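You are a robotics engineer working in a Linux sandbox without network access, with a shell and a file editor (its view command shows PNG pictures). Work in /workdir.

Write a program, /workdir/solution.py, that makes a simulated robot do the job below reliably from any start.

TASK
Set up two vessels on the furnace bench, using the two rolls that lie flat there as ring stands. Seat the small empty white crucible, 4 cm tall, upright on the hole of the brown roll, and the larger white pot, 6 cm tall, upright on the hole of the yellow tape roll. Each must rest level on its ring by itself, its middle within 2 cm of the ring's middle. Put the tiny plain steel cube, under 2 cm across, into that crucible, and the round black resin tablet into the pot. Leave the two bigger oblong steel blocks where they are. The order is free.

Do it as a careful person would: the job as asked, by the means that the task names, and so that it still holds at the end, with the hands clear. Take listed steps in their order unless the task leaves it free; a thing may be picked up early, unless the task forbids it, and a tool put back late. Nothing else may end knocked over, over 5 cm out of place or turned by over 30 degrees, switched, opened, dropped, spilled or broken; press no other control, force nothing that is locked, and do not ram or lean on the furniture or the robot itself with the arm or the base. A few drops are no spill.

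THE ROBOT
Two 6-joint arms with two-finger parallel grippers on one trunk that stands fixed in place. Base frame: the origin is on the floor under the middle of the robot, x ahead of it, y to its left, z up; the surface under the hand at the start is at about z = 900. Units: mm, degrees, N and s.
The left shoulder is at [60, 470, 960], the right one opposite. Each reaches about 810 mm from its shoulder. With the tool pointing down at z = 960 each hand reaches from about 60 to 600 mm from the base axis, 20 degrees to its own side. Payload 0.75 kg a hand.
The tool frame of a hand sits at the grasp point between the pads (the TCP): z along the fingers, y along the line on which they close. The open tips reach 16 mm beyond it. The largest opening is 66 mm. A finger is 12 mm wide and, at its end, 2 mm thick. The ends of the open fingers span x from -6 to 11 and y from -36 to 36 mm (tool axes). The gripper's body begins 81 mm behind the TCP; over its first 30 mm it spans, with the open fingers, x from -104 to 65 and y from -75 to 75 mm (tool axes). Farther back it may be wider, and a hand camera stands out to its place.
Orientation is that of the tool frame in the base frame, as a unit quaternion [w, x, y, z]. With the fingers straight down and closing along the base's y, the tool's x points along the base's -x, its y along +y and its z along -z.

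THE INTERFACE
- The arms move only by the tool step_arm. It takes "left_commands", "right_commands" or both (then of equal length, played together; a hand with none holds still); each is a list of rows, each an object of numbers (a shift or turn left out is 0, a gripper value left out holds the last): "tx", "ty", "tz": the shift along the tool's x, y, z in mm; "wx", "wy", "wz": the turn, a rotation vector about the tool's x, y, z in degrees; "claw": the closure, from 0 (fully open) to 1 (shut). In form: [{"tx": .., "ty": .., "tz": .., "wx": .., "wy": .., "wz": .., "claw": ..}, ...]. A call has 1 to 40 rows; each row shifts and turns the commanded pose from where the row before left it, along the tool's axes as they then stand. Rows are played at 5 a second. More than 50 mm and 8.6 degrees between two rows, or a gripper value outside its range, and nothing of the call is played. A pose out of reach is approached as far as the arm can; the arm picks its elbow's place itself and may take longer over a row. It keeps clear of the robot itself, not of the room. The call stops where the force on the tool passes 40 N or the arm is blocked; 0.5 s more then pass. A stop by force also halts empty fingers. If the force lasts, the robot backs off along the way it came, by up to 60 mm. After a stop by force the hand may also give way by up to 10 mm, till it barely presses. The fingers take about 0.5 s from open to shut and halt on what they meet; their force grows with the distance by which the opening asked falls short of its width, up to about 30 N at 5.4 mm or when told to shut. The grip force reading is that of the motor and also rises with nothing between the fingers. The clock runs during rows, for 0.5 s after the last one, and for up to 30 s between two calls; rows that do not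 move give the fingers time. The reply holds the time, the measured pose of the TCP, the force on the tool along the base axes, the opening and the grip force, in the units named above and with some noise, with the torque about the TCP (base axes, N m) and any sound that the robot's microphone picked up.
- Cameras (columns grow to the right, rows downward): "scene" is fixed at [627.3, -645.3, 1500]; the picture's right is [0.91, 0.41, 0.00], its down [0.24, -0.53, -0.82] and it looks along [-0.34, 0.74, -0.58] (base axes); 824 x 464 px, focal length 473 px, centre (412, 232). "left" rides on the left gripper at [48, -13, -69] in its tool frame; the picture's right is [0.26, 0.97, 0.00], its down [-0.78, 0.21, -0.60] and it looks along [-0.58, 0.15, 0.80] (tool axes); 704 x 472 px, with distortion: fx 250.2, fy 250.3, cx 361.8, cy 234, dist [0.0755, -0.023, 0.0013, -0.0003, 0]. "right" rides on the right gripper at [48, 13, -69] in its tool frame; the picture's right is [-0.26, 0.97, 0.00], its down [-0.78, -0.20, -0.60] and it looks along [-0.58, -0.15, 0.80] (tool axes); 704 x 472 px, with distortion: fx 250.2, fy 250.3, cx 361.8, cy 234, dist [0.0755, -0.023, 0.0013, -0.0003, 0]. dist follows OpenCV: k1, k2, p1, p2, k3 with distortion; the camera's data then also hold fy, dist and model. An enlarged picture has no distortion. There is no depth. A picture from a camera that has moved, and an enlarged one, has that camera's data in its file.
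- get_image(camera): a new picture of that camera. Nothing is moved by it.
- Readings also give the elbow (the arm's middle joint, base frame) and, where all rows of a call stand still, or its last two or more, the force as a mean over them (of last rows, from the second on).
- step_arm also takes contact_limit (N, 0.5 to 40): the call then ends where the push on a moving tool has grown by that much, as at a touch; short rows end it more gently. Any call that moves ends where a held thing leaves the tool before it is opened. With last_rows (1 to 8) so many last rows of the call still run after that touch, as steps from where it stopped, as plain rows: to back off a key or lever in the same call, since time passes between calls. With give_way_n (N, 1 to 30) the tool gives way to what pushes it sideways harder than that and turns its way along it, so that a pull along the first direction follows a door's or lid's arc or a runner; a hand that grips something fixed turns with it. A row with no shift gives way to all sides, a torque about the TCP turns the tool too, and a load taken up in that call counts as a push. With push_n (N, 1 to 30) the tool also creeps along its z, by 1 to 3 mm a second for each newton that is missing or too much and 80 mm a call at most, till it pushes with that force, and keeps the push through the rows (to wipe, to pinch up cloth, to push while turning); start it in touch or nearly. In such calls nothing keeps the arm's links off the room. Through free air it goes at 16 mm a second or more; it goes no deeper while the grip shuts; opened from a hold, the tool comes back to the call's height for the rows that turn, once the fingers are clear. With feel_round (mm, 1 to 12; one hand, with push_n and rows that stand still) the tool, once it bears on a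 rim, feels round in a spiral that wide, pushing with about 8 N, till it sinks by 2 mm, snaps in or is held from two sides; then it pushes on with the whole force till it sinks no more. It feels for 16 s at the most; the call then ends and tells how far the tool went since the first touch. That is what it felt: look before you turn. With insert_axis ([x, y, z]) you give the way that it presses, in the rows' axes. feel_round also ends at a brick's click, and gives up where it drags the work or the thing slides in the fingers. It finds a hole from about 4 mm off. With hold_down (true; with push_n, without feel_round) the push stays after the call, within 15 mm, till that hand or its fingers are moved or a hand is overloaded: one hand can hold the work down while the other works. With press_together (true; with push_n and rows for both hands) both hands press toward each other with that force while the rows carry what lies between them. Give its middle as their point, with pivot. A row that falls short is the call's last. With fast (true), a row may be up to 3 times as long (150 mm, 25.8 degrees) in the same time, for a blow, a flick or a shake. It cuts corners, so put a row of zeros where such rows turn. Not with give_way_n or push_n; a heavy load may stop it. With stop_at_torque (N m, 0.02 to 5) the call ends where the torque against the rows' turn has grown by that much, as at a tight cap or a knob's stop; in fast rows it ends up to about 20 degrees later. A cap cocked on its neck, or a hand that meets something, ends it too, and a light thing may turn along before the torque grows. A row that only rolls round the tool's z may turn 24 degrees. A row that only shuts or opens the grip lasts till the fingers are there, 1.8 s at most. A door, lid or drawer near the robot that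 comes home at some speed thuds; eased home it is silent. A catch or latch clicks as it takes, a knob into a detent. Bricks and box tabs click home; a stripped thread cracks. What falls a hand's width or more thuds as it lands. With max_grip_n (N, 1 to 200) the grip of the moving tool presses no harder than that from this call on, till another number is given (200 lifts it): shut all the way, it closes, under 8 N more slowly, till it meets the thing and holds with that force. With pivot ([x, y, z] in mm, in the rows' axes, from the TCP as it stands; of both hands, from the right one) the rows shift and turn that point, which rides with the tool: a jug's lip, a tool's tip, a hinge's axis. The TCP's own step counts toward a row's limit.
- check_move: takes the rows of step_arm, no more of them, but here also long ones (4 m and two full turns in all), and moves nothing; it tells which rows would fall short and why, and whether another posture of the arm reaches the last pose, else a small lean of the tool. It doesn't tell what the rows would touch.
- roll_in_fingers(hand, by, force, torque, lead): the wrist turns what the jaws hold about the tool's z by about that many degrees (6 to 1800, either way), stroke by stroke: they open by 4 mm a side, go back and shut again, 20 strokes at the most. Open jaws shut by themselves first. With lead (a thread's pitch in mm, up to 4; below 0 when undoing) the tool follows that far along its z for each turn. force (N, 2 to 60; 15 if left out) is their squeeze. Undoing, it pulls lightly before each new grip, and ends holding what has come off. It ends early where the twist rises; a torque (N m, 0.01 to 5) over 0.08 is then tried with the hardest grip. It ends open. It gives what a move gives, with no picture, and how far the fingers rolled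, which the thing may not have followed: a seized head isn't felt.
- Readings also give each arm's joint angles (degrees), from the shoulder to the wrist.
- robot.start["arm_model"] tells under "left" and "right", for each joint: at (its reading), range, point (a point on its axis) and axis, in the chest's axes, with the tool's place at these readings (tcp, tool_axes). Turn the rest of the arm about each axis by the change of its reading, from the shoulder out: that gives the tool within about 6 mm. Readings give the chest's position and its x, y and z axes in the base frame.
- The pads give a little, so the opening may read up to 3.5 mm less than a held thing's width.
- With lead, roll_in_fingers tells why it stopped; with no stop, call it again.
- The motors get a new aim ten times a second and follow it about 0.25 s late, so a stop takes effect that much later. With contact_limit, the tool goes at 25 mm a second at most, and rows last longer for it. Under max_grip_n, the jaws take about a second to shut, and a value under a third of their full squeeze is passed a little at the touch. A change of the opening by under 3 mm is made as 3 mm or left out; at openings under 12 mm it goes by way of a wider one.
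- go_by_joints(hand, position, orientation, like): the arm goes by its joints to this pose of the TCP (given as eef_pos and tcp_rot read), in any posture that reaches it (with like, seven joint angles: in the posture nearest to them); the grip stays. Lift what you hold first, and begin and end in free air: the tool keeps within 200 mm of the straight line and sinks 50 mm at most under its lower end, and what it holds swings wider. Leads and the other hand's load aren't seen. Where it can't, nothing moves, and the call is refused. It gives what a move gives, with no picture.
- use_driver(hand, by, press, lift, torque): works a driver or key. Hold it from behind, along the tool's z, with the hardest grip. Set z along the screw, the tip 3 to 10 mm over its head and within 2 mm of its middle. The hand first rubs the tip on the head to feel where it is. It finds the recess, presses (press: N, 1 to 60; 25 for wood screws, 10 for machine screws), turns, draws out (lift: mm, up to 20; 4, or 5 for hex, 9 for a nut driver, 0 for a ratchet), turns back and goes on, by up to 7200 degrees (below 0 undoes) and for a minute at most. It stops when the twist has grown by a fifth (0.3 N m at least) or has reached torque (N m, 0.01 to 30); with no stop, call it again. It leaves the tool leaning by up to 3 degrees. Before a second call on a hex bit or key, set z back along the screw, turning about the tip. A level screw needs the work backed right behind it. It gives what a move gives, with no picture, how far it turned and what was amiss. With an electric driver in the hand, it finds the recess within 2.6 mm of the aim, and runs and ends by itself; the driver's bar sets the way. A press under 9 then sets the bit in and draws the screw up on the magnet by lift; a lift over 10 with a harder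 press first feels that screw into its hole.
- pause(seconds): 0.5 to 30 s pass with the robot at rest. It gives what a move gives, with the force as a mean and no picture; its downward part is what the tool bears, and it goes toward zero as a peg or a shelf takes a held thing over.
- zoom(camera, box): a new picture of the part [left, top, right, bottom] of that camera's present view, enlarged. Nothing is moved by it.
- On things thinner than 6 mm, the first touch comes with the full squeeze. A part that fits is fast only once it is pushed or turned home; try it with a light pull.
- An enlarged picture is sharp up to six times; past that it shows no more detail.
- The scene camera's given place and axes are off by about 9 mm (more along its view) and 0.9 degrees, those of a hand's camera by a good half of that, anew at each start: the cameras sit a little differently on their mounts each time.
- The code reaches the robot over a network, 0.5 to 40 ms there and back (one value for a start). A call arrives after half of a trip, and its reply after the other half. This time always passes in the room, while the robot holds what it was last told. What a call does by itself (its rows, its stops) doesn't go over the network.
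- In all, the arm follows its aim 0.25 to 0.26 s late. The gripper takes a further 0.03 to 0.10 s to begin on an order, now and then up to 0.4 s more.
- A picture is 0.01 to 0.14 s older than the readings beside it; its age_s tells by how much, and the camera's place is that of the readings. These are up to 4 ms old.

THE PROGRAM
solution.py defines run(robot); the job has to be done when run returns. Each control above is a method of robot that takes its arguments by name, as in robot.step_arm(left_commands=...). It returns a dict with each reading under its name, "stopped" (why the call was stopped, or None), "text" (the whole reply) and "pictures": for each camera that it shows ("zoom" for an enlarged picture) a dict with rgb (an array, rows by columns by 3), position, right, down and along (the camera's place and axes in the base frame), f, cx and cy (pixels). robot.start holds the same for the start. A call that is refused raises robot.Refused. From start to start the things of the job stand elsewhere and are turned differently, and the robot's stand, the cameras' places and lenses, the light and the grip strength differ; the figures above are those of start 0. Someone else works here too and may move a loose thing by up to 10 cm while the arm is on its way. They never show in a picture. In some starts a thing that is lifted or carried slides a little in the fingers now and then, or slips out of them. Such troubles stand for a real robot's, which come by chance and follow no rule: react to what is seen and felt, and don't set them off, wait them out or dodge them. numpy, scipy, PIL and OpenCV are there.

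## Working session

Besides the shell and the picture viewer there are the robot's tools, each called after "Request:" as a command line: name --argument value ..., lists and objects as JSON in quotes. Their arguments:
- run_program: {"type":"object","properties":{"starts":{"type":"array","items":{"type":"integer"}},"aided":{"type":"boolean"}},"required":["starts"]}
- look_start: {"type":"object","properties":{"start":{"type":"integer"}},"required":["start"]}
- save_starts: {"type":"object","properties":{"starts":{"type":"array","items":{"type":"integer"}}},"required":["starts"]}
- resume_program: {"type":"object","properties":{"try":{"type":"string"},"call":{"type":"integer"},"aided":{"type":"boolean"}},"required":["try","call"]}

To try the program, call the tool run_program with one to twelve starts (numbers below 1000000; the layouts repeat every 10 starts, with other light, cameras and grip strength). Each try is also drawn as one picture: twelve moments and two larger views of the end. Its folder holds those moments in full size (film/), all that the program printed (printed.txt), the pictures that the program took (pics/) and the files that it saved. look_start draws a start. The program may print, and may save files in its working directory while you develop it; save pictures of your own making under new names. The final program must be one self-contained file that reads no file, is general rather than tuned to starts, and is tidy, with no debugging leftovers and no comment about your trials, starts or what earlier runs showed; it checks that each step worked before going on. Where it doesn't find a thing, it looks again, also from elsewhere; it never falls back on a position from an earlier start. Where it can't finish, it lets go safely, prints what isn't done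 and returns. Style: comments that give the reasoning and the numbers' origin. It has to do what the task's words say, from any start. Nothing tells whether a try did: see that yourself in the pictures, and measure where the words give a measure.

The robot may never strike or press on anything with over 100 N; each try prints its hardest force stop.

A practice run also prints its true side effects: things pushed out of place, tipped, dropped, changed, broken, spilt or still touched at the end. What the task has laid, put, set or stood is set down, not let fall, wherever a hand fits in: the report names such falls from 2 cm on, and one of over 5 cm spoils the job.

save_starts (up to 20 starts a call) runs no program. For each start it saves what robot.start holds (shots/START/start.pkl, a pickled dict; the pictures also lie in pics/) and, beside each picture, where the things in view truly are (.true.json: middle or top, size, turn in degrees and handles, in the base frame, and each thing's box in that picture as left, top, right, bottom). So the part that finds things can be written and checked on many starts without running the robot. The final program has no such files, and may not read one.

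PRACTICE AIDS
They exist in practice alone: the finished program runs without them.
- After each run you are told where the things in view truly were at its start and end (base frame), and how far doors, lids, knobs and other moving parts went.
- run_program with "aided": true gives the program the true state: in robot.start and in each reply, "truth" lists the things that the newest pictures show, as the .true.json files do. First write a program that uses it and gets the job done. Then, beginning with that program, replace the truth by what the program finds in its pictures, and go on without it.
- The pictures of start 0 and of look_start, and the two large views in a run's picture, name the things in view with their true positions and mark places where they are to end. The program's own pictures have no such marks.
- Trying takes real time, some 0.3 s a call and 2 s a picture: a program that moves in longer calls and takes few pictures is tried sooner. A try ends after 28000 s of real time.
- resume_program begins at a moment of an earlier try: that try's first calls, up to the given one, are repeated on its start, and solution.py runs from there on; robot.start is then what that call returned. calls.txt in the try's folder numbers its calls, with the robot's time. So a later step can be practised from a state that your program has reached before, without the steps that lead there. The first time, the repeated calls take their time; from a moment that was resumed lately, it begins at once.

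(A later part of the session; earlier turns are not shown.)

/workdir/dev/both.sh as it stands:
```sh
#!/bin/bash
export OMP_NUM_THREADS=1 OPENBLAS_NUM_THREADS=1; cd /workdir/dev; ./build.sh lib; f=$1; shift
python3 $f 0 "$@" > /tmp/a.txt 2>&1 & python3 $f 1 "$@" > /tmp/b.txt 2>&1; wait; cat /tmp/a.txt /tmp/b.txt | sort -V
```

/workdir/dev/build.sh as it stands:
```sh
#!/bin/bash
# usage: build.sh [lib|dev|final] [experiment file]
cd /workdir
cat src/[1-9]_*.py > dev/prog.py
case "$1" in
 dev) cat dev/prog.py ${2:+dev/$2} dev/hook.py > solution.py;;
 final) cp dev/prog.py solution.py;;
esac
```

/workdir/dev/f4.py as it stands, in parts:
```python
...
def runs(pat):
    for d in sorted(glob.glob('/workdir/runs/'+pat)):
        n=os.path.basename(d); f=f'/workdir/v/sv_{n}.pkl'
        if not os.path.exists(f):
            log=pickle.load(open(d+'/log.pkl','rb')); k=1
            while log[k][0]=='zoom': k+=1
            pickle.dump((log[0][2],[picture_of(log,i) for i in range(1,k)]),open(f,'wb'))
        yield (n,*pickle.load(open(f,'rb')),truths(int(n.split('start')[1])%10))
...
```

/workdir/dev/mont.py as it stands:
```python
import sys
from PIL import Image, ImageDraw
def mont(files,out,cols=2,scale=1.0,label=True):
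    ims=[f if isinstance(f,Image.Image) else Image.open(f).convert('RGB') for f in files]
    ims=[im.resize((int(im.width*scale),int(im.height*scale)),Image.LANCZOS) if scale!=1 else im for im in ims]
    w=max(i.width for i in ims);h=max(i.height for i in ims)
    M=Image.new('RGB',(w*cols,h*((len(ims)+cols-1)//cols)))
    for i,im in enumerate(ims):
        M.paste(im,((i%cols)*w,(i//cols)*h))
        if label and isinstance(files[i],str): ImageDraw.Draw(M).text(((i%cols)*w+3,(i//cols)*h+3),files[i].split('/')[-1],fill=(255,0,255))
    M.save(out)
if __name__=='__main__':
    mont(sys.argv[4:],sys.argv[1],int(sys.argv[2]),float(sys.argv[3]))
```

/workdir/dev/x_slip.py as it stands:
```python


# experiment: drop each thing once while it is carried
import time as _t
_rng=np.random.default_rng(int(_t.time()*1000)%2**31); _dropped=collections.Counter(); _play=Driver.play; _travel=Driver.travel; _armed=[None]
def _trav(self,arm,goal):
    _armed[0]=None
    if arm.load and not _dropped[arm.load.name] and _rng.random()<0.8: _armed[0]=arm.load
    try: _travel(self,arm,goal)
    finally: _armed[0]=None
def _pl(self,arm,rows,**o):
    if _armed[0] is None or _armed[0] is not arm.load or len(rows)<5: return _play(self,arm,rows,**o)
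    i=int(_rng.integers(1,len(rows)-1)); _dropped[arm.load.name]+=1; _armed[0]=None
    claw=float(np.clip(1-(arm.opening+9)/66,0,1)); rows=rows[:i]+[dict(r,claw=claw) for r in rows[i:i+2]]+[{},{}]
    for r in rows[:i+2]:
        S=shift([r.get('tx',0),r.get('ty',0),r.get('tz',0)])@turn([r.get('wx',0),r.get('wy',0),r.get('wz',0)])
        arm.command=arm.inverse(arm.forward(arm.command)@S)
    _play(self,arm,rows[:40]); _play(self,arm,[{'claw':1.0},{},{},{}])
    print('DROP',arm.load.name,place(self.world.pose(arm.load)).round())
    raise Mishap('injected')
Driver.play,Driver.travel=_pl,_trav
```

```bash
cd /workdir/dev; sed -i "s/        if not os.path.exists(f):/        if not os.path.exists(d+'\/log.pkl'): continue\n        if not os.path.exists(f):/" f4.py; python3 -c "
import f4; list(f4.runs('01[0-7]_start*'))"; timeout 560 ./both.sh f4.py '01[0-7]_start*' | cut -c1-170; ./build.sh dev x_slip.py
```

```text
010_start7 rms 1.0 0.9 0.8 0.8 0.8 0.8 n 8 scale 0.003 yaw -0.1 furn 1.2 2.4 -0.1 ['second stud missing'] 15s
010_start8 rms 1.0 0.9 0.5 0.4 0.4 n 10 scale 0.001 yaw 0.5 furn 2.6 -1.7 0.2 [] 12s
013_start0 rms 2.0 2.6 2.1 2.3 1.7 1.5 n 9 scale 0.006 yaw 0.3 furn 2.8 -0.1 -0.1 ['second stud WRONG 326 504'] 8s
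013_start1 rms 1.3 1.4 0.9 0.6 0.6 0.9 n 9 scale 0.003 yaw -0.8 furn 1.6 -1.6 0.1 ['cube missing'] 11s
013_start2 rms 1.1 1.1 0.8 0.5 4.0 4.1 n 10 scale 0.008 yaw -0.1 furn 2.4 -0.1 0.4 [] 11s
013_start3 rms 1.2 1.0 1.0 0.8 0.9 0.9 n 10 scale 0.003 yaw 0.7 furn 2.7 -0.8 0.1 [] 13s
013_start4 rms 0.8 0.7 0.5 0.5 0.6 0.7 n 10 scale 0.002 yaw 0.1 furn 1.5 -0.1 0.1 [] 12s
013_start5 rms 4.4 3.5 3.0 3.2 2.3 n 10 scale 0.008 yaw -0.4 furn 2.0 -2.4 -0.0 [] 12s
013_start6 rms 0.8 0.8 0.6 0.5 0.5 0.5 n 10 scale -0.000 yaw -0.5 furn 2.3 -0.0 0.2 [] 12s
013_start8 rms 1.1 0.4 0.5 0.4 0.4 n 10 scale -0.000 yaw 0.6 furn 2.4 -1.1 0.2 [] 11s
013_start9 rms 3.6 3.6 3.6 3.5 3.4 0.7 n 10 scale 0.002 yaw -0.2 furn 1.4 1.2 0.0 [] 13s
014_start0 rms 2.0 2.5 2.0 2.3 1.7 1.5 n 9 scale 0.006 yaw 0.3 furn 2.8 -0.1 -0.1 ['second stud WRONG 326 504'] 11s
014_start1 rms 1.3 1.4 0.9 0.7 0.7 1.0 n 9 scale 0.003 yaw -0.8 furn 1.6 -1.6 0.1 ['cube missing'] 14s
014_start3 rms 1.2 1.0 1.0 0.8 0.9 0.9 n 10 scale 0.003 yaw 0.7 furn 2.7 -0.8 0.1 [] 13s
014_start8 rms 1.1 0.8 0.4 0.4 0.4 n 10 scale 0.001 yaw 0.5 furn 2.8 -1.4 0.2 [] 11s
015_start20 rms 1.6 1.5 1.2 1.1 1.1 1.0 n 9 scale 0.004 yaw 0.2 furn 2.5 -1.6 0.2 ['second stud WRONG 334 499'] 12s
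015_start22 rms 0.9 1.0 0.7 0.6 0.6 0.6 n 9 scale 0.001 yaw 0.2 furn 1.3 0.9 -0.1 ['second stud missing'] 14s
015_start23 rms 1.1 1.0 0.7 0.8 0.6 0.7 n 10 scale 0.002 yaw 0.0 furn 2.3 -0.2 0.1 [] 12s
015_start25 rms 0.7 1.0 1.1 0.8 1.7 1.7 n 10 scale 0.006 yaw -0.1 furn 2.1 -0.8 0.1 [] 12s
015_start27 rms 1.0 1.2 1.1 1.0 0.9 0.9 n 8 scale 0.004 yaw -0.7 furn 2.4 -0.4 0.1 ['second stud missing'] 14s
015_start28 rms 1.3 1.0 0.7 0.7 0.7 n 10 scale -0.000 yaw 0.0 furn 3.6 -1.4 0.3 [] 12s
016_start20 rms 1.6 1.5 1.2 1.1 1.1 1.0 n 9 scale 0.004 yaw 0.2 furn 2.5 -1.6 0.2 ['second stud WRONG 334 499'] 12s
016_start23 rms 1.1 1.0 0.7 0.8 0.6 0.7 n 10 scale 0.002 yaw -0.0 furn 2.4 -0.2 0.1 [] 12s
016_start25 rms 0.7 1.0 1.1 0.8 1.7 1.7 n 10 scale 0.006 yaw -0.1 furn 2.1 -0.7 0.1 [] 12s
016_start27 rms 1.0 1.2 1.1 1.0 0.9 0.9 n 8 scale 0.004 yaw -0.7 furn 2.4 -0.5 0.1 ['second stud missing'] 14s
017_start30 rms 1.2 1.4 1.4 1.4 1.5 1.6 n 9 scale 0.007 yaw -0.2 furn 2.6 -0.6 0.1 ['stud WRONG 335 504'] 13s
017_start31 rms 0.7 0.6 0.6 0.5 1.1 1.1 n 9 scale 0.003 yaw -0.1 furn 1.4 0.3 0.3 ['cube missing'] 14s
017_start32 rms 1.4 1.2 0.7 0.7 0.7 0.7 n 9 scale 0.001 yaw -0.3 furn 1.4 -1.0 0.1 ['second stud missing'] 13s
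017_start34 rms 1.1 1.1 1.3 1.1 0.9 0.9 n 10 scale 0.002 yaw 0.5 furn 2.5 -1.0 0.2 [] 9s
```

Request:
run_program --starts '[33,35,36,37,38,39]' --aided true

```text
start 33: the program ran to its end; ended at 846 s after 291 calls; force stops 0; side effects: spare crucible tipped; picture: runs/018_start33/film.png
truly, at the start (base frame, mm): crucible middle [429.0, -288.0, 920.0], turned 62.0 degrees; emery cloth roll middle [621.0, -3.0, 920.0], turned -109.0 degrees; dosing pot middle [424.0, 269.0, 930.0], turned 17.0 degrees; tape roll middle [484.0, 40.0, 925.0], turned 0.0 degrees; steel section middle [541.0, -267.0, 907.0], turned -10.0 degrees; resin tablet middle [415.0, -129.0, 911.0], turned -94.0 degrees; steel test block middle [390.0, -188.0, 908.0], turned -100.0 degrees; steel test block middle [390.0, -38.0, 908.0], turned -80.0 degrees; curing oven door middle [489.0, 333.0, 1207.0], turned to 0.0 degrees (shut 0.0, open 110.0); glued stud pair middle [370.0, 350.0, 938.0], turned 90.0 degrees; curing oven heat dial middle [485.0, 401.0, 962.0], turned to -0.0 degrees (shut 0.0, open 180.0); glued stud pair middle [380.0, 450.0, 938.0], turned 90.0 degrees
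truly, at the end (base frame, mm): crucible middle [436.0, -270.0, 919.0], turned 70.0 degrees; emery cloth roll middle [621.0, -3.0, 920.0], turned -109.0 degrees; dosing pot middle [482.0, 39.0, 980.0], turned -143.0 degrees; tape roll middle [484.0, 40.0, 925.0], turned 0.0 degrees; steel section middle [411.0, -252.0, 909.0], turned 138.0 degrees; glued stud pair middle [380.0, 450.0, 938.0], turned 90.0 degrees; glued stud pair middle [370.0, 350.0, 938.0], turned 90.0 degrees; curing oven power switch middle [485.0, 519.0, 962.0], turned to 0.0 degrees (shut 0.0, open 90.0); curing oven heat dial middle [485.0, 401.0, 962.0], turned to -0.0 degrees (shut 0.0, open 180.0); curing oven door middle [489.0, 333.0, 1207.0], turned to 0.0 degrees (shut 0.0, open 110.0); quench furnace heat switch middle [555.0, -472.0, 966.0], turned to 0.0 degrees (shut 0.0, open 90.0); steel test block middle [390.0, -188.0, 908.0], turned -100.0 degrees
truly, parts that move: curing oven door turns from 0 (shut) to 110 (open) degrees: 0 at the start, 0 to 0 on the way, 0 at the end; curing oven heat dial turns from 0 (shut) to 180 (open) degrees: -0 at the start, -0 to -0 on the way, -0 at the end; curing oven power switch turns from 0 (shut) to 90 (open) degrees: 0 at the start, 0 to 0 on the way, 0 at the end; quench furnace drop gate slides from 0 (shut) to 122 (open) mm: 0 at the start, 0 to 0 on the way, 0 at the end; quench furnace lid turns from 0 (shut) to 100 (open) degrees: -0 at the start, -0 to -0 on the way, -0 at the end; quench furnace heat switch turns from 0 (shut) to 90 (open) degrees: 0 at the start, 0 to 0 on the way, 0 at the end
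right hand: the cube to the crucible
DROP cube [ 439. -280.  968.]
injected
the cube has slipped out of the fingers
left hand: the tablet to the pot
DROP tablet [364.  27. 966.]
injected
the tablet has slipped out of the fingers
left hand: the tablet to the pot
left hand: the pot to the yellow roll
DROP pot [464.  42. 967.]
injected
the pot has slipped out of the fingers
right hand: the pot to the yellow roll
Not done: the cube was not seen in the crucible; the tablet was not seen in
calls 292 real 1360 cpu 162

start 35: the program ran to its end; ended at 439 s after 228 calls; force stops 0; side effects: none; picture: runs/018_start35/film.png
truly, at the start (base frame, mm): crucible middle [465.0, -211.0, 920.0], turned -30.0 degrees; emery cloth roll middle [584.0, 34.0, 920.0], turned 83.0 degrees; dosing pot middle [400.0, 307.0, 930.0], turned 91.0 degrees; tape roll middle [345.0, 143.0, 925.0], turned 83.0 degrees; steel section middle [371.0, -150.0, 907.0], turned -164.0 degrees; resin tablet middle [282.0, 10.0, 911.0], turned -15.0 degrees; steel test block middle [389.0, 50.0, 908.0], turned -80.0 degrees; steel test block middle [389.0, -100.0, 908.0], turned -100.0 degrees; curing oven door middle [439.0, 383.0, 1207.0], turned to 0.0 degrees (shut 0.0, open 110.0); glued stud pair middle [320.0, 400.0, 938.0], turned 90.0 degrees; quench furnace drop gate middle [638.0, -220.0, 1083.0], slid to 0.0 (shut 0.0, open 122.0); curing oven heat dial middle [435.0, 451.0, 962.0], turned to -0.0 degrees (shut 0.0, open 180.0); glued stud pair middle [330.0, 500.0, 938.0], turned 90.0 degrees; quench furnace lid middle [681.0, -220.0, 1166.0], turned to -0.0 degrees (shut 0.0, open 100.0); quench furnace heat switch middle [505.0, -422.0, 966.0], turned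 to -0.0 degrees (shut 0.0, open 90.0); quench pot middle [635.0, -220.0, 968.0], turned 90.0 degrees
truly, at the end (base frame, mm): crucible middle [582.0, 37.0, 945.0], turned 48.0 degrees; emery cloth roll middle [582.0, 37.0, 920.0], turned 83.0 degrees; dosing pot middle [346.0, 142.0, 980.0], turned 74.0 degrees; tape roll middle [345.0, 143.0, 925.0], turned 83.0 degrees; steel section middle [581.0, 37.0, 937.0], turned -177.0 degrees; resin tablet middle [350.0, 145.0, 965.0], turned -124.0 degrees; glued stud pair middle [330.0, 500.0, 938.0], turned 90.0 degrees; glued stud pair middle [320.0, 400.0, 938.0], turned 90.0 degrees; curing oven door middle [439.0, 383.0, 1207.0], turned to 0.0 degrees (shut 0.0, open 110.0); curing oven heat dial middle [435.0, 451.0, 962.0], turned to -0.0 degrees (shut 0.0, open 180.0); curing oven power switch middle [435.0, 569.0, 962.0], turned to -0.0 degrees (shut 0.0, open 90.0); quench furnace heat switch middle [505.0, -422.0, 966.0], turned to -0.0 degrees (shut 0.0, open 90.0)
truly, parts that move: curing oven door turns from 0 (shut) to 110 (open) degrees: 0 at the start, 0 to 0 on the way, 0 at the end; quench furnace drop gate slides from 0 (shut) to 122 (open) mm: 0 at the start, 0 to 0 on the way, 0 at the end; curing oven heat dial turns from 0 (shut) to 180 (open) degrees: -0 at the start, -0 to -0 on the way, -0 at the end; quench furnace lid turns from 0 (shut) to 100 (open) degrees: -0 at the start, -0 to -0 on the way, -0 at the end; quench furnace heat switch turns from 0 (shut) to 90 (open) degrees: -0 at the start, -0 to -0 on the way, -0 at the end; curing oven power switch turns from 0 (shut) to 90 (open) degrees: -0 at the start, -0 to -0 on the way, -0 at the end
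right hand: the cube to the crucible
right hand: the crucible to the brown roll
DROP crucible [506. -37. 950.]
injected
the crucible has slipped out of the fingers
right hand: the cube to the crucible
the cube is not where it was
left hand: the crucible to the brown roll
left hand: the pot to the yellow roll
DROP pot [355. 214. 964.]
injected
the pot has slipped out of the fingers
left hand: the tablet to the pot
left hand: the pot to the yellow roll
left hand: the crucible to a free spot
right hand: the cube to the crucible
the cube is not where it was
left hand: the crucible to the brown roll
Not done: the cube was not seen in the crucible
calls 229 real 767 cpu 104

start 36: the program ran to its end; ended at 204 s after 133 calls; force stops 0; side effects: none; picture: runs/018_start36/film.png
truly, at the start (base frame, mm): crucible middle [480.0, -248.0, 920.0], turned -14.0 degrees; emery cloth roll middle [538.0, 5.0, 920.0], turned -11.0 degrees; dosing pot middle [414.0, 236.0, 930.0], turned -133.0 degrees; tape roll middle [391.0, 100.0, 925.0], turned 90.0 degrees; steel section middle [546.0, -106.0, 907.0], turned 132.0 degrees; resin tablet middle [471.0, -96.0, 911.0], turned -98.0 degrees; steel test block middle [401.0, -150.0, 908.0], turned -100.0 degrees; steel test block middle [401.0, 0.0, 908.0], turned -80.0 degrees; glued stud pair middle [420.0, 350.0, 938.0], turned 90.0 degrees; curing oven door middle [539.0, 333.0, 1207.0], turned to 0.0 degrees (shut 0.0, open 110.0); glued stud pair middle [430.0, 450.0, 938.0], turned 90.0 degrees; quench furnace drop gate middle [738.0, -270.0, 1083.0], slid to 0.0 (shut 0.0, open 122.0)
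truly, at the end (base frame, mm): crucible middle [537.0, 4.0, 945.0], turned -32.0 degrees; emery cloth roll middle [537.0, 4.0, 920.0], turned -11.0 degrees; dosing pot middle [391.0, 100.0, 980.0], turned -164.0 degrees; tape roll middle [391.0, 100.0, 925.0], turned 90.0 degrees; steel section middle [538.0, 4.0, 937.0], turned 103.0 degrees; resin tablet middle [390.0, 106.0, 965.0], turned -153.0 degrees; glued stud pair middle [430.0, 450.0, 938.0], turned 90.0 degrees; glued stud pair middle [420.0, 350.0, 938.0], turned 90.0 degrees; curing oven door middle [539.0, 333.0, 1207.0], turned to 0.0 degrees (shut 0.0, open 110.0); quench furnace heat switch middle [605.0, -472.0, 966.0], turned to 0.0 degrees (shut 0.0, open 90.0); steel test block middle [401.0, -150.0, 908.0], turned -100.0 degrees
truly, parts that move: curing oven door turns from 0 (shut) to 110 (open) degrees: 0 at the start, 0 to 0 on the way, 0 at the end; quench furnace drop gate slides from 0 (shut) to 122 (open) mm: 0 at the start, 0 to 0 on the way, 0 at the end; curing oven power switch turns from 0 (shut) to 90 (open) degrees: -0 at the start, -0 to -0 on the way, -0 at the end; quench furnace lid turns from 0 (shut) to 100 (open) degrees: -0 at the start, -0 to -0 on the way, -0 at the end; curing oven heat dial turns from 0 (shut) to 180 (open) degrees: -0 at the start, -0 to -0 on the way, -0 at the end; quench furnace heat switch turns from 0 (shut) to 90 (open) degrees: 0 at the start, 0 to 0 on the way, 0 at the end
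right hand: the cube to the crucible
right hand: the crucible to the brown roll
DROP crucible [ 505. -142.  967.]
injected
the crucible has slipped out of the fingers
right hand: the crucible to the brown roll
left hand: the tablet to the pot
DROP tablet [460. -41. 931.]
injected
the tablet has slipped out of the fingers
left hand: the tablet to the pot
left hand: the pot to the yellow roll
Both vessels are seated and filled.
calls 134 real 340 cpu 43

start 37: the program ran to its end; ended at 255 s after 158 calls; force stops 0; side effects: none; picture: runs/018_start37/film.png
truly, at the start (base frame, mm): crucible middle [351.0, -197.0, 920.0], turned 15.0 degrees; emery cloth roll middle [510.0, -48.0, 920.0], turned 49.0 degrees; dosing pot middle [350.0, 333.0, 930.0], turned 90.0 degrees; tape roll middle [334.0, 211.0, 925.0], turned -89.0 degrees; steel section middle [427.0, -300.0, 907.0], turned 125.0 degrees; resin tablet middle [317.0, -90.0, 911.0], turned 167.0 degrees; steel test block middle [390.0, -99.0, 908.0], turned -100.0 degrees; steel test block middle [390.0, 51.0, 908.0], turned -80.0 degrees; quench furnace heat switch middle [555.0, -272.0, 966.0], turned to 0.0 degrees (shut 0.0, open 90.0); quench furnace drop gate middle [688.0, -70.0, 1083.0], slid to 0.0 (shut 0.0, open 122.0)
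truly, at the end (base frame, mm): crucible middle [511.0, -48.0, 945.0], turned -174.0 degrees; emery cloth roll middle [511.0, -48.0, 920.0], turned 49.0 degrees; dosing pot middle [332.0, 213.0, 980.0], turned 85.0 degrees; tape roll middle [334.0, 211.0, 925.0], turned -89.0 degrees; steel section middle [514.0, -45.0, 940.0], turned 132.0 degrees; resin tablet middle [335.0, 214.0, 965.0], turned -141.0 degrees; glued stud pair middle [370.0, 550.0, 938.0], turned 90.0 degrees; curing oven door middle [489.0, 533.0, 1207.0], turned to 0.0 degrees (shut 0.0, open 110.0); glued stud pair middle [380.0, 650.0, 938.0], turned 90.0 degrees; quench furnace heat switch middle [555.0, -272.0, 966.0], turned to 0.0 degrees (shut 0.0, open 90.0)
truly, parts that move: quench furnace heat switch turns from 0 (shut) to 90 (open) degrees: 0 at the start, 0 to 0 on the way, 0 at the end; quench furnace drop gate slides from 0 (shut) to 122 (open) mm: 0 at the start, 0 to 0 on the way, 0 at the end; curing oven door turns from 0 (shut) to 110 (open) degrees: 0 at the start, 0 to 0 on the way, 0 at the end; quench furnace lid turns from 0 (shut) to 100 (open) degrees: -0 at the start, -0 to -0 on the way, -0 at the end; curing oven heat dial turns from 0 (shut) to 180 (open) degrees: -0 at the start, -0 to -0 on the way, -0 at the end; curing oven power switch turns from 0 (shut) to 90 (open) degrees: -0 at the start, -0 to -0 on the way, -0 at the end
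right hand: the cube to the crucible
right hand: the crucible to the brown roll
DROP crucible [ 408. -100.  951.]
injected
the crucible has slipped out of the fingers
right hand: the crucible to the brown roll
left hand: the tablet to the pot
DROP tablet [359.  33. 935.]
injected
the tablet has slipped out of the fingers
left hand: the tablet to the pot
left hand: the pot to the yellow roll
DROP pot [344. 261. 975.]
injected
the pot has slipped out of the fingers
left hand: the pot to the yellow roll
Both vessels are seated and filled.
calls 159 real 442 cpu 64

start 38: the program ran to its end; ended at 288 s after 173 calls; force stops 1, the hardest at 40 N; side effects: none; picture: runs/018_start38/film.png
truly, at the start (base frame, mm): crucible middle [503.0, -239.0, 920.0], turned -175.0 degrees; emery cloth roll middle [630.0, 40.0, 920.0], turned -8.0 degrees; dosing pot middle [497.0, 323.0, 930.0], turned -165.0 degrees; tape roll middle [456.0, 168.0, 925.0], turned 31.0 degrees; steel section middle [379.0, -139.0, 907.0], turned -143.0 degrees; resin tablet middle [399.0, 1.0, 911.0], turned 81.0 degrees; curing oven door middle [539.0, 333.0, 1207.0], turned to 0.0 degrees (shut 0.0, open 110.0); glued stud pair middle [420.0, 350.0, 938.0], turned 90.0 degrees; steel test block middle [440.0, 64.0, 908.0], turned -80.0 degrees; glued stud pair middle [430.0, 450.0, 938.0], turned 90.0 degrees; curing oven heat dial middle [535.0, 401.0, 962.0], turned to -0.0 degrees (shut 0.0, open 180.0); steel test block middle [440.0, -86.0, 908.0], turned -100.0 degrees; quench furnace heat switch middle [605.0, -472.0, 966.0], turned to 0.0 degrees (shut 0.0, open 90.0)
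truly, at the end (base frame, mm): crucible middle [625.0, 36.0, 945.0], turned -85.0 degrees; emery cloth roll middle [625.0, 36.0, 920.0], turned -8.0 degrees; dosing pot middle [456.0, 167.0, 980.0], turned -173.0 degrees; tape roll middle [456.0, 168.0, 925.0], turned 31.0 degrees; resin tablet middle [458.0, 168.0, 965.0], turned -8.0 degrees; glued stud pair middle [430.0, 450.0, 938.0], turned 90.0 degrees; glued stud pair middle [420.0, 350.0, 938.0], turned 90.0 degrees; curing oven power switch middle [535.0, 519.0, 962.0], turned to -0.0 degrees (shut 0.0, open 90.0); curing oven door middle [539.0, 333.0, 1207.0], turned to 0.0 degrees (shut 0.0, open 110.0); curing oven heat dial middle [535.0, 401.0, 962.0], turned to -0.0 degrees (shut 0.0, open 180.0); quench furnace heat switch middle [605.0, -472.0, 966.0], turned to 0.0 degrees (shut 0.0, open 90.0)
truly, parts that move: curing oven door turns from 0 (shut) to 110 (open) degrees: 0 at the start, 0 to 0 on the way, 0 at the end; curing oven heat dial turns from 0 (shut) to 180 (open) degrees: -0 at the start, -0 to -0 on the way, -0 at the end; quench furnace heat switch turns from 0 (shut) to 90 (open) degrees: 0 at the start, 0 to 0 on the way, 0 at the end; curing oven power switch turns from 0 (shut) to 90 (open) degrees: -0 at the start, -0 to -0 on the way, -0 at the end; quench furnace drop gate slides from 0 (shut) to 122 (open) mm: 0 at the start, 0 to 0 on the way, 0 at the end; quench furnace lid turns from 0 (shut) to 100 (open) degrees: -0 at the start, -0 to -0 on the way, -0 at the end
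right hand: the cube to the crucible
from near by, the cube lies otherwise than was thought
right hand: the cube to the crucible
right hand: the crucible to the brown roll
the right arm stopped: stopped in row 2 (right hand): the force on the tool
left hand: the pot to a free spot
from near by, the pot lies otherwise than was thought
left hand: the tablet to the pot
DROP tablet [389.  48. 933.]
injected
the tablet has slipped out of the fingers
left hand: the tablet to the pot
left hand: the pot to the yellow roll
DROP pot [418. 196. 972.]
injected
the pot has slipped out of the fingers
left hand: the pot to the yellow roll
Both vessels are seated and filled.
calls 174 real 487 cpu 73

start 39: the program ran to its end; ended at 797 s after 296 calls; force stops 0; side effects: preform on the floor; picture: runs/018_start39/film.png
truly, at the start (base frame, mm): crucible middle [381.0, -507.0, 920.0], turned 26.0 degrees; emery cloth roll middle [545.0, -71.0, 920.0], turned 178.0 degrees; dosing pot middle [428.0, 173.0, 930.0], turned -57.0 degrees; tape roll middle [392.0, -21.0, 925.0], turned 61.0 degrees; steel section middle [473.0, -476.0, 907.0], turned -109.0 degrees; resin tablet middle [330.0, -304.0, 911.0], turned 168.0 degrees; curing oven door middle [489.0, 333.0, 1207.0], turned to 0.0 degrees (shut 0.0, open 110.0); glued stud pair middle [380.0, 450.0, 938.0], turned 90.0 degrees; glued stud pair middle [370.0, 350.0, 938.0], turned 90.0 degrees; curing oven power switch middle [485.0, 519.0, 962.0], turned to 0.0 degrees (shut 0.0, open 90.0); curing oven heat dial middle [485.0, 401.0, 962.0], turned to -0.0 degrees (shut 0.0, open 180.0); steel test block middle [390.0, -279.0, 908.0], turned -100.0 degrees; quench furnace heat switch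 middle [555.0, -472.0, 966.0], turned to 0.0 degrees (shut 0.0, open 90.0); quench furnace drop gate middle [688.0, -270.0, 1083.0], slid to 0.0 (shut 0.0, open 122.0); steel test block middle [390.0, -129.0, 908.0], turned -80.0 degrees; quench furnace lid middle [731.0, -270.0, 1166.0], turned to -0.0 degrees (shut 0.0, open 100.0)
truly, at the end (base frame, mm): 
truly, parts that move: curing oven door turns from 0 (shut) to 110 (open) degrees: 0 at the start, 0 to 0 on the way, 0 at the end; curing oven power switch turns from 0 (shut) to 90 (open) degrees: 0 at the start, 0 to 0 on the way, 0 at the end; curing oven heat dial turns from 0 (shut) to 180 (open) degrees: -0 at the start, -0 to -0 on the way, -0 at the end; quench furnace heat switch turns from 0 (shut) to 90 (open) degrees: 0 at the start, 0 to 0 on the way, 0 at the end; quench furnace drop gate slides from 0 (shut) to 122 (open) mm: 0 at the start, 0 to 0 on the way, 0 at the end; quench furnace lid turns from 0 (shut) to 100 (open) degrees: -0 at the start, -0 to -0 on the way, -0 at the end
right hand: the cube to the crucible
from near by, the cube lies otherwise than was thought
right hand: the cube to the crucible
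from near by, the cube lies otherwise than was thought
right hand: the cube to the crucible
DROP cube [ 404. -494.  968.]
injected
the cube has slipped out of the fingers
right hand: the cube to the crucible
right hand: the crucible to the brown roll
DROP crucible [ 382. -411.  933.]
injected
the crucible has slipped out of the fingers
right hand: the cube to the crucible
the cube is not where it was
right hand: the crucible to the brown roll
no way is seen to bring the cube to the crucible; looking closer
left hand: the pot to the yellow roll
DROP pot [384. 140. 965.]
injected
the pot has slipped out of the fingers
left hand: the pot to the yellow roll
right hand: the tablet to the pot
DROP tablet [ 308. -126. 1008.]
injected
the tablet has slipped out of the fingers
Not done: the cube was not seen in the crucible; the tablet was not seen in
calls 297 real 1204 cpu 229
```

```bash
cd /workdir; awk '$1>=20 && $1<=62' runs/018_start33/trace.txt | grep -v "held" | cut -c1-190 | head -60; grep "##" runs/018_start33/trace.txt
```

```text
20 LOOK right 250 | new [] | dtool [0.4 0.1 0.2 -0. -0.1 0.]
21 MOVE right 29 to [464.8 -357.3 983.6] az -75 t 30 miss [-0.2 -0.4 -1.5 0. 0.5 -0.2] q [87. 32. 86. 74.] F 15 
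22 LOOK right 250 | new [] | dtool [-0.2 0. 0.1 -0. 0. -0.]
23 LOOK scene 1848 tablet 0.91/88; block 0.93/89; second 0.92/25 | new [] | dtool 
24 MOVE right 31 to [435. -200.3 983.6] az 105 t 30 miss [1.1 1.3 3.4 0.2 -0.6 0.1] q [63. -23. 101. -59.] F 22 
25 LOOK right 250 block 0.73/11 | new [] | dtool [-0.1 -0.3 0.1 -0. 0. 0.]
26 MOVE right 8 to [427.8 -384.9 992.1] az 60 t 15 miss [-1.7 0.6 -3.5 0.4 0.2 0.2] q [89. -7. 91. -40.] F 20 
27 LOOK right 250 | new [] | dtool [0.3 0.1 -0.2 -0. -0. -0.]
28 MOVE right 4 to [456.6 -316.1 1054.9] az 75 t 15 miss [-0.3 -0.9 1.6 -0.3 -0.1 -0.5] q [63. -9. 107. -49.] F 24 
29 LOOK right 250 | new [] | dtool [0. 0. -0.1 0. -0. -0.]
30 MOVE right 24 to [462.8 -244.8 1054.9] az -60 t 15 miss [1.6 -1.1 -2.5 0.3 0.2 0.2] q [61. 18. 99. 85.] F 27 
31 LOOK right 250 tablet 1.00/15; block 0.60/94 | new [] | dtool [0.1 0.3 0.6 -0.1 0.1 -0.1]
32 MOVE right 21 to [355.1 -400.1 992.1] az 60 t 15 miss [0.5 0.6 1.2 0.2 -0.5 0.4] q [106. -7. 88. -38.] F 17 
33 LOOK right 250 | new [] | dtool [0.6 0.1 0.3 -0. -0.1 0.]
34 MOVE right 13 to [460.2 -230.3 992.1] az 135 t 15 miss [-1.2 2. 1.3 -0.1 -0.1 -0.3] q [76. -12. 83. -94.] F 20 
35 LOOK right 250 brown 0.98/93 | new [] | dtool [0.2 0.4 -0.4 -0.1 -0.1 0.1]
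36 MOVE right 16 to [405.7 -223.6 995.] az 45 t 0 miss [0.9 -2.7 -1.3 -0.1 0.2 -0.] q [85. 3. 83. -9.] F 19 
37 LOOK right 250 tablet 1.00/14; block 0.84/123 | new [] | dtool [-0.6 0.8 -0.3 -0.3 0.2 -0.1]
38 MOVE right 9 to [399.4 -340.7 970.1] az 75 t 45 miss [0.6 1.5 1.7 0.6 -0.5 0.4] q [85. -25. 107. -38.] F 4 
39 LOOK right 250 | new [] | dtool [-0. -0. -0.1 0. 0. -0.]
40 MOVE right 13 to [462.9 -188.4 995.] az 15 t 0 miss [0.8 -0.8 -5.6 -0.4 0.9 -0.3] q [62. 3. 91. 21.] F 28 
41 LOOK right 250 yellow 1.00/31; tablet 0.85/116; block 0.59/73; second 0.73/33 | new [] | dtool [0. 1. -0. -0.3 0.1 0.2]
42 MOVE right 18 to [366.3 -112.1 983.6] az 120 t 30 miss [0.6 -1. 0.8 -0.1 -0.9 -0.] q [62. -24. 101. -60.] F 25 
43 LOOK right 250 brown 0.88/104; tablet 0.98/86; block 0.85/136 | new [] | dtool [-0.9 0.9 -0.8 -0.1 0.3 -0.]
44 MOVE right 6 to [380.7 -182.4 1054.9] az 90 t 15 miss [0.7 -1. 2.8 0.7 -0.1 -0.1] q [62. -7. 108. -45.] F 8 
45 LOOK right 250 block 0.90/73 | new [] | dtool [-0.3 0.2 0.8 -0.1 0.1 -0.]
46 MOVE right 15 to [331.5 -471.6 992.1] az 0 t 15 miss [-2.5 0.2 -2.2 0.5 -0.3 0.3] q [111. 3. 90. 0.] F 17 
47 LOOK right 250 | new [] | dtool [0.5 0. 0.1 0. -0. -0.]
47 ## left hand: the tablet to the pot
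48 MOVE right 6 to [220. -469.9 1120.] az 0 t 0 miss [-4.2 -4.2 0.7 0.1 -0.6 -0.8] q [111. 3. 106. -0.] F 9 
49 CLAW left 60.0 -> 59.8 0.1
50 MOVE left 21 to [396.7 -97.1 964.5] az -60 t 40 miss [-8.2 -7.2 -7.1 0.3 0.1 -0.3] q [59. -2. 41. 1.] F 24 
51 LOOK left 250 brown 1.00/55; tablet 0.76/121; block 0.67/89; second 1.00/36 | new [] | dtool [1.4 0.7 -0.7 0.5 0.1 -0.2]
51  true tablet [415.0, -129.0, 911.0] tilt 0 z [900.0, 922.0] est [413.8 -126.3 910.9] lean 0.0
52 MOVE left 4 to [403. -107.7 949.2] az -60 t 40 miss [-1.5 -1.8 0.3 0.2 -0.2 -0.1] q [56. -3. 41. 1.] F 21 
53 MOVE left 1 to [403. -107.7 949.2] az -60 t 40 miss [-1.4 -0. -5. 0.3 0. -0.2] q [57. -3. 40. 2.] F 23 
54 MOVE left 2 to [403. -107.7 949.2] az -60 t 40 miss [-0.6 0.6 -3.7 0.3 0.2 0.2] q [57. -3. 41. 1.] F 7 
55 MOVE left 1 to [403. -107.7 949.2] az -60 t 40 miss [-0.4 0.8 -1.9 0.4 0.3 0.3] q [56. -3. 41. 1.] F 8 
56 LOOK left 250 brown 1.00/35; tablet 0.81/135; block 0.53/78; second 1.00/17 | new [] | dtool [-0.1 0. -0.2 0. -0. -0.1]
56  true tablet [415.0, -129.0, 911.0] tilt 0 z [900.0, 922.0] est [413.7 -126.3 910.9] lean 0.0
57 MOVE left 1 to [403. -107.8 949.2] az -60 t 40 miss [0.8 -0.8 -0. -0.4 0.1 0.1] q [56. -3. 40. 2.] F 13 
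58 LOOK left 250 brown 1.00/39; tablet 0.74/139; block 0.62/87 | new [] | dtool [0. 0.2 0.1 -0. 0. -0.]
58  true tablet [415.0, -129.0, 911.0] tilt 0 z [900.0, 922.0] est [413.7 -126.4 910.9] lean 0.0
59 MOVE left 6 to [411. -121.7 930.] az -60 t 40 miss [-0.5 0. 3. -0.2 -0.5 0.1] q [51. -2. 41. 1.] F 26 
60 MOVE left 1 to [411. -121.7 930.] az -60 t 40 miss [0.2 -0.4 1.4 -0.1 -0.1 0.1] q [50. -3. 41. 1.] F 27 
61 LOOK left 250 brown 1.00/15; tablet 0.84/166; block 0.46/76 | new [] | dtool [0. 0.1 -0.1 0.1 -0. -0.1]
61  true tablet [415.0, -129.0, 911.0] tilt 0 z [900.0, 922.0] est [413.8 -126.5 910.9] lean 0.0
62 CLAW left 0.0 -> 34.6 16.0
3 ## right hand: the cube to the crucible
17 ## DROP cube [439. -280. 968.]
17 ## injected
17 ## the cube has slipped out of the fingers
47 ## left hand: the tablet to the pot
66 ## DROP tablet [364. 27. 966.]
66 ## injected
66 ## the tablet has slipped out of the fingers
67 ## left hand: the tablet to the pot
92 ## left hand: the pot to the yellow roll
106 ## DROP pot [464. 42. 967.]
106 ## injected
106 ## the pot has slipped out of the fingers
108 ## right hand: the pot to the yellow roll
291 ## Not done: the cube was not seen in the crucible; the tablet was not seen in the pot; the crucible does not sit level on the brown roll
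```

```bash
cd /workdir; grep "##\|INSIDE cube\|new \['cube" runs/018_start35/trace.txt | cut -c1-150 | head -70
```

```text
1 LOOK scene 1245 yellow 0.99/137; brown 0.97/286; crucib 1.00/24; tablet 0.99/82; block 0.93/110; second 0.52/98 | new ['cube'] | dtool 
2 ## right hand: the cube to the crucible
24  INSIDE cube 0 votes 0
25  INSIDE cube 1 votes 1
25 ## right hand: the crucible to the brown roll
38 ## DROP crucible [506. -37. 950.]
38 ## injected
38 ## the crucible has slipped out of the fingers
39 ## right hand: the cube to the crucible
42  INSIDE cube 0 votes 0
43 ## the cube is not where it was
44  INSIDE cube 0 votes 0
47  INSIDE cube 1 votes 1
47 ## left hand: the crucible to the brown roll
74  INSIDE cube -1 votes 0
75  INSIDE cube -1 votes -1
77  INSIDE cube 1 votes 0
80  INSIDE cube 1 votes 1
80 ## left hand: the pot to the yellow roll
97 ## DROP pot [355. 214. 964.]
97 ## injected
97 ## the pot has slipped out of the fingers
99 ## left hand: the tablet to the pot
120 ## left hand: the pot to the yellow roll
146  INSIDE cube -1 votes 0
148  INSIDE cube -1 votes -1
160  INSIDE cube -1 votes -2
162  INSIDE cube -1 votes -3
164 LOOK left 250 yellow 0.94/66; brown 0.93/200; crucib 0.94/99; block 0.70/54; second 0.78/93 | new ['cube'] | dtool [0.2 -0.8 0.2 0.2 -0.1 -0.]
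164 ## left hand: the crucible to a free spot
192 ## right hand: the cube to the crucible
197  INSIDE cube 1 votes -2
197 ## the cube is not where it was
199  INSIDE cube 1 votes -1
201  INSIDE cube 1 votes 0
204  INSIDE cube 1 votes 1
204 ## left hand: the crucible to the brown roll
227  INSIDE cube -1 votes 0
228 ## Not done: the cube was not seen in the crucible
```

```bash
cd /workdir/runs; python3 ../dev/mont.py /tmp/m.png 3 0.8 018_start33/o018_scene.jpg 018_start33/o020_right.jpg 018_start33/o022_right.jpg 018_start35/o039_scene.jpg 018_start35/o074_left.jpg 018_start35/o164_left.jpg 018_start35/o146_scene.jpg 018_start35/o148_left.jpg 018_start35/o227_scene.jpg 2>&1 | tail -1; ls 018_start35/o1[4-6]* 018_start35/o22* 018_start35/o03*
```

```text
FileNotFoundError: [Errno 2] No such file or directory: '018_start35/o074_left.jpg'
018_start35/o031_right.jpg
018_start35/o033_right.jpg
018_start35/o036_right.jpg
018_start35/o039_scene.jpg
018_start35/o144_left.jpg
018_start35/o146_scene.jpg
018_start35/o147_scene.jpg
018_start35/o148_scene.jpg
018_start35/o150_right.jpg
018_start35/o153_left.jpg
018_start35/o156_right.jpg
018_start35/o158_right.jpg
018_start35/o160_scene.jpg
018_start35/o161_scene.jpg
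018_start35/o162_scene.jpg
018_start35/o164_left.jpg
018_start35/o167_left.jpg
018_start35/o169_left.jpg
018_start35/o220_left.jpg
018_start35/o225_left.jpg
018_start35/o227_scene.jpg
018_start35/o228_scene.jpg
```

```bash
cd /workdir/runs; ls 018_start35/o07[45]* 018_start35/o04*; python3 ../dev/mont.py /tmp/m.png 3 0.8 018_start33/o018_scene.jpg 018_start33/o020_right.jpg 018_start33/o022_right.jpg 018_start35/o039_scene.jpg 018_start35/o074_*.jpg 018_start35/o164_left.jpg 018_start35/o146_scene.jpg 018_start35/o148_scene.jpg 018_start35/o227_scene.jpg 2>&1 | tail -1
```

```text
018_start35/o042_right.jpg
018_start35/o043_scene.jpg
018_start35/o044_right.jpg
018_start35/o045_scene.jpg
018_start35/o047_right.jpg
018_start35/o074_scene.jpg
018_start35/o075_scene.jpg
```

View /tmp/m.png

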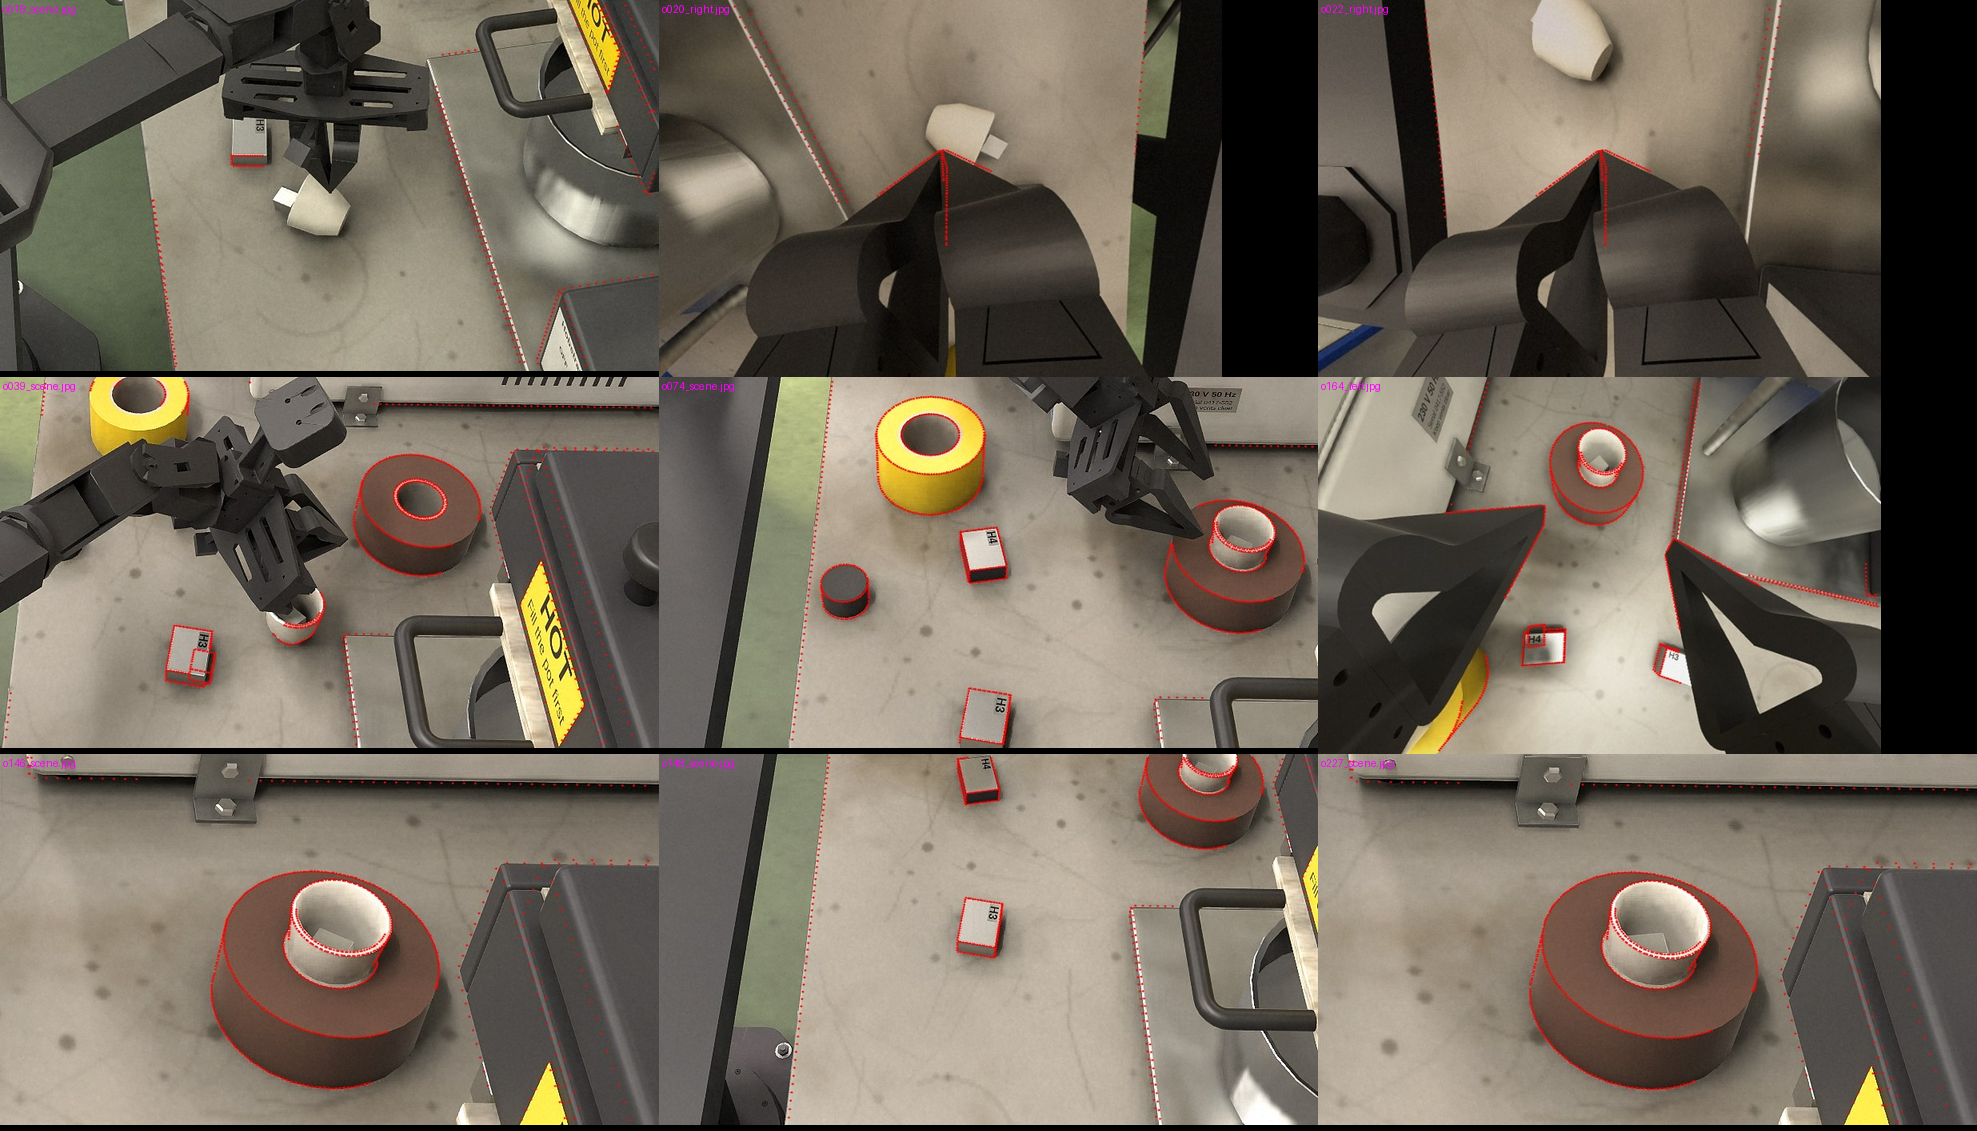

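```bash
cd /workdir; grep "INSIDE tablet" runs/018_start33/trace.txt | tr '\n' ';' | cut -c1-900; echo; grep "##\|INSIDE cube\|new \['cube\|new \['cru" runs/018_start39/trace.txt | cut -c1-130 | head -50; grep "stopped" runs/018_start38/trace.txt | cut -c1-250; grep -B8 -A3 "## the right arm stopped" runs/018_start38/trace.txt | cut -c1-200
```

```text
92  INSIDE tablet 1 votes 1;108  INSIDE tablet 0 votes 0;112  INSIDE tablet 0 votes 0;117  INSIDE tablet 0 votes 0;121  INSIDE tablet 0 votes 0;125  INSIDE tablet 0 votes 0;128  INSIDE tablet 0 votes 0;130  INSIDE tablet 0 votes 0;133  INSIDE tablet 0 votes 0;135  INSIDE tablet 0 votes 0;140  INSIDE tablet 0 votes 0;141  INSIDE tablet 0 votes 0;144  INSIDE tablet -1 votes -1;147  INSIDE tablet -1 votes -2;185  INSIDE tablet -1 votes -3;188  INSIDE tablet -1 votes -4;191  INSIDE tablet -1 votes -5;211  INSIDE tablet -1 votes -6;220  INSIDE tablet -1 votes -7;256  INSIDE tablet -1 votes -8;259  INSIDE tablet -1 votes -9;279  INSIDE tablet -1 votes -10;

3 LOOK right 250 yellow 1.00/21; crucib 0.80/64; tablet 0.89/38; block 0.57/40; second 0.59/46 | new ['cube'] | dtool [-5.2 7.6 1.
3 ## right hand: the cube to the crucible
7 ## from near by, the cube lies otherwise than was thought
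8 ## right hand: the cube to the crucible
11 ## from near by, the cube lies otherwise than was thought
12 ## right hand: the cube to the crucible
24 ## DROP cube [404. -494. 968.]
24 ## injected
24 ## the cube has slipped out of the fingers
27  INSIDE cube -1 votes -1
29 LOOK right 250 crucib 1.00/88 | new ['cube'] | dtool [-0.4 0.7 -0.3 0.1 -0.1 -0.]
29 ## right hand: the cube to the crucible
50  INSIDE cube 1 votes 1
50 ## right hand: the crucible to the brown roll
62 ## DROP crucible [382. -411. 933.]
62 ## injected
62 ## the crucible has slipped out of the fingers
65 LOOK right 250 tablet 0.76/112; block 0.90/128 | new ['crucible', 'cube'] | dtool [0. -1. 0.6 0.4 0.4 -0.1]
65 ## right hand: the cube to the crucible
69 ## the cube is not where it was
79 ## right hand: the crucible to the brown roll
111 ## no way is seen to bring the cube to the crucible; looking closer
126 ## left hand: the pot to the yellow roll
142 ## DROP pot [384. 140. 965.]
142 ## injected
142 ## the pot has slipped out of the fingers
143 ## left hand: the pot to the yellow roll
167 ## right hand: the tablet to the pot
180 ## DROP tablet [308. -126. 1008.]
180 ## injected
180 ## the tablet has slipped out of the fingers
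296 ## Not done: the cube was not seen in the crucible; the tablet was not seen in the pot
55 MOVE right 1 to [625.6 31.4 969.8] az 45 t 60 miss [-0.9 -0.3 -5.6 0.3 0.3 -0.2] q [39. 8. 25. -7.] F 5 stopped in row 2 (right hand): the force on the tool passed its limit at 40 N (the readings are from after the stop); the commanded pose is now
55 ## the right arm stopped: stopped in row 2 (right hand): the force on the tool passed its limit at 40 N (the readings are from after the stop); the commanded pose is now the measured one
50 MOVE right 3 to [622.3 28.2 986.8] az 45 t 60 miss [0.7 -0.1 -0.9 -0.3 -0.3 -0.1] q [38. 7. 27. -7.] F 8 
51 LOOK right 250 brown 0.94/289; crucib 0.85/171 | new [] | dtool [0.1 -0.2 0.1 0. -0.1 -0.]
51  true crucible [627.0, 36.0, 967.0] tilt 0 z [947.0, 987.0] est [629.1 34. 966.7] lean 0.5
51  held [-1.5 -0. -2.1 0.4 0.3 0.2]
52 MOVE right 4 to [625.6 31.4 969.8] az 45 t 60 miss [1.7 -0.8 2.7 0.3 -0.3 -0.1] q [37. 8. 26. -8.] F 28 
53 MOVE right 1 to [625.6 31.4 969.8] az 45 t 60 miss [-0.4 -0.6 -5.6 -0.2 0.5 0.] q [38. 8. 26. -8.] F 10 
54 MOVE right 2 to [625.6 31.4 969.8] az 45 t 60 miss [-1.3 1.8 -0.2 -0.1 -0.1 0.2] q [37. 7. 26. -7.] F 17 
55 MOVE right 1 to [625.6 31.4 969.8] az 45 t 60 miss [-0.9 -0.3 -5.6 0.3 0.3 -0.2] q [39. 8. 25. -7.] F 5 stopped in row 2 (right hand): the force on the tool passed its limit at 40 N (the readings a
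55 ## the right arm stopped: stopped in row 2 (right hand): the force on the tool passed its limit at 40 N (the readings are from after the stop); the commanded pose is now the measured one
56 LOOK right 250 brown 0.90/322; crucib 0.80/102 | new [] | dtool [0.7 0.5 0.1 -0.1 0.1 -0.]
56  true crucible [629.0, 40.0, 946.0] tilt 1 z [925.0, 966.0] est [631.8 38. 945.1] lean 1.4
56  held [-1.6 -0.2 -1.8 0.2 1.3 0.5]
```

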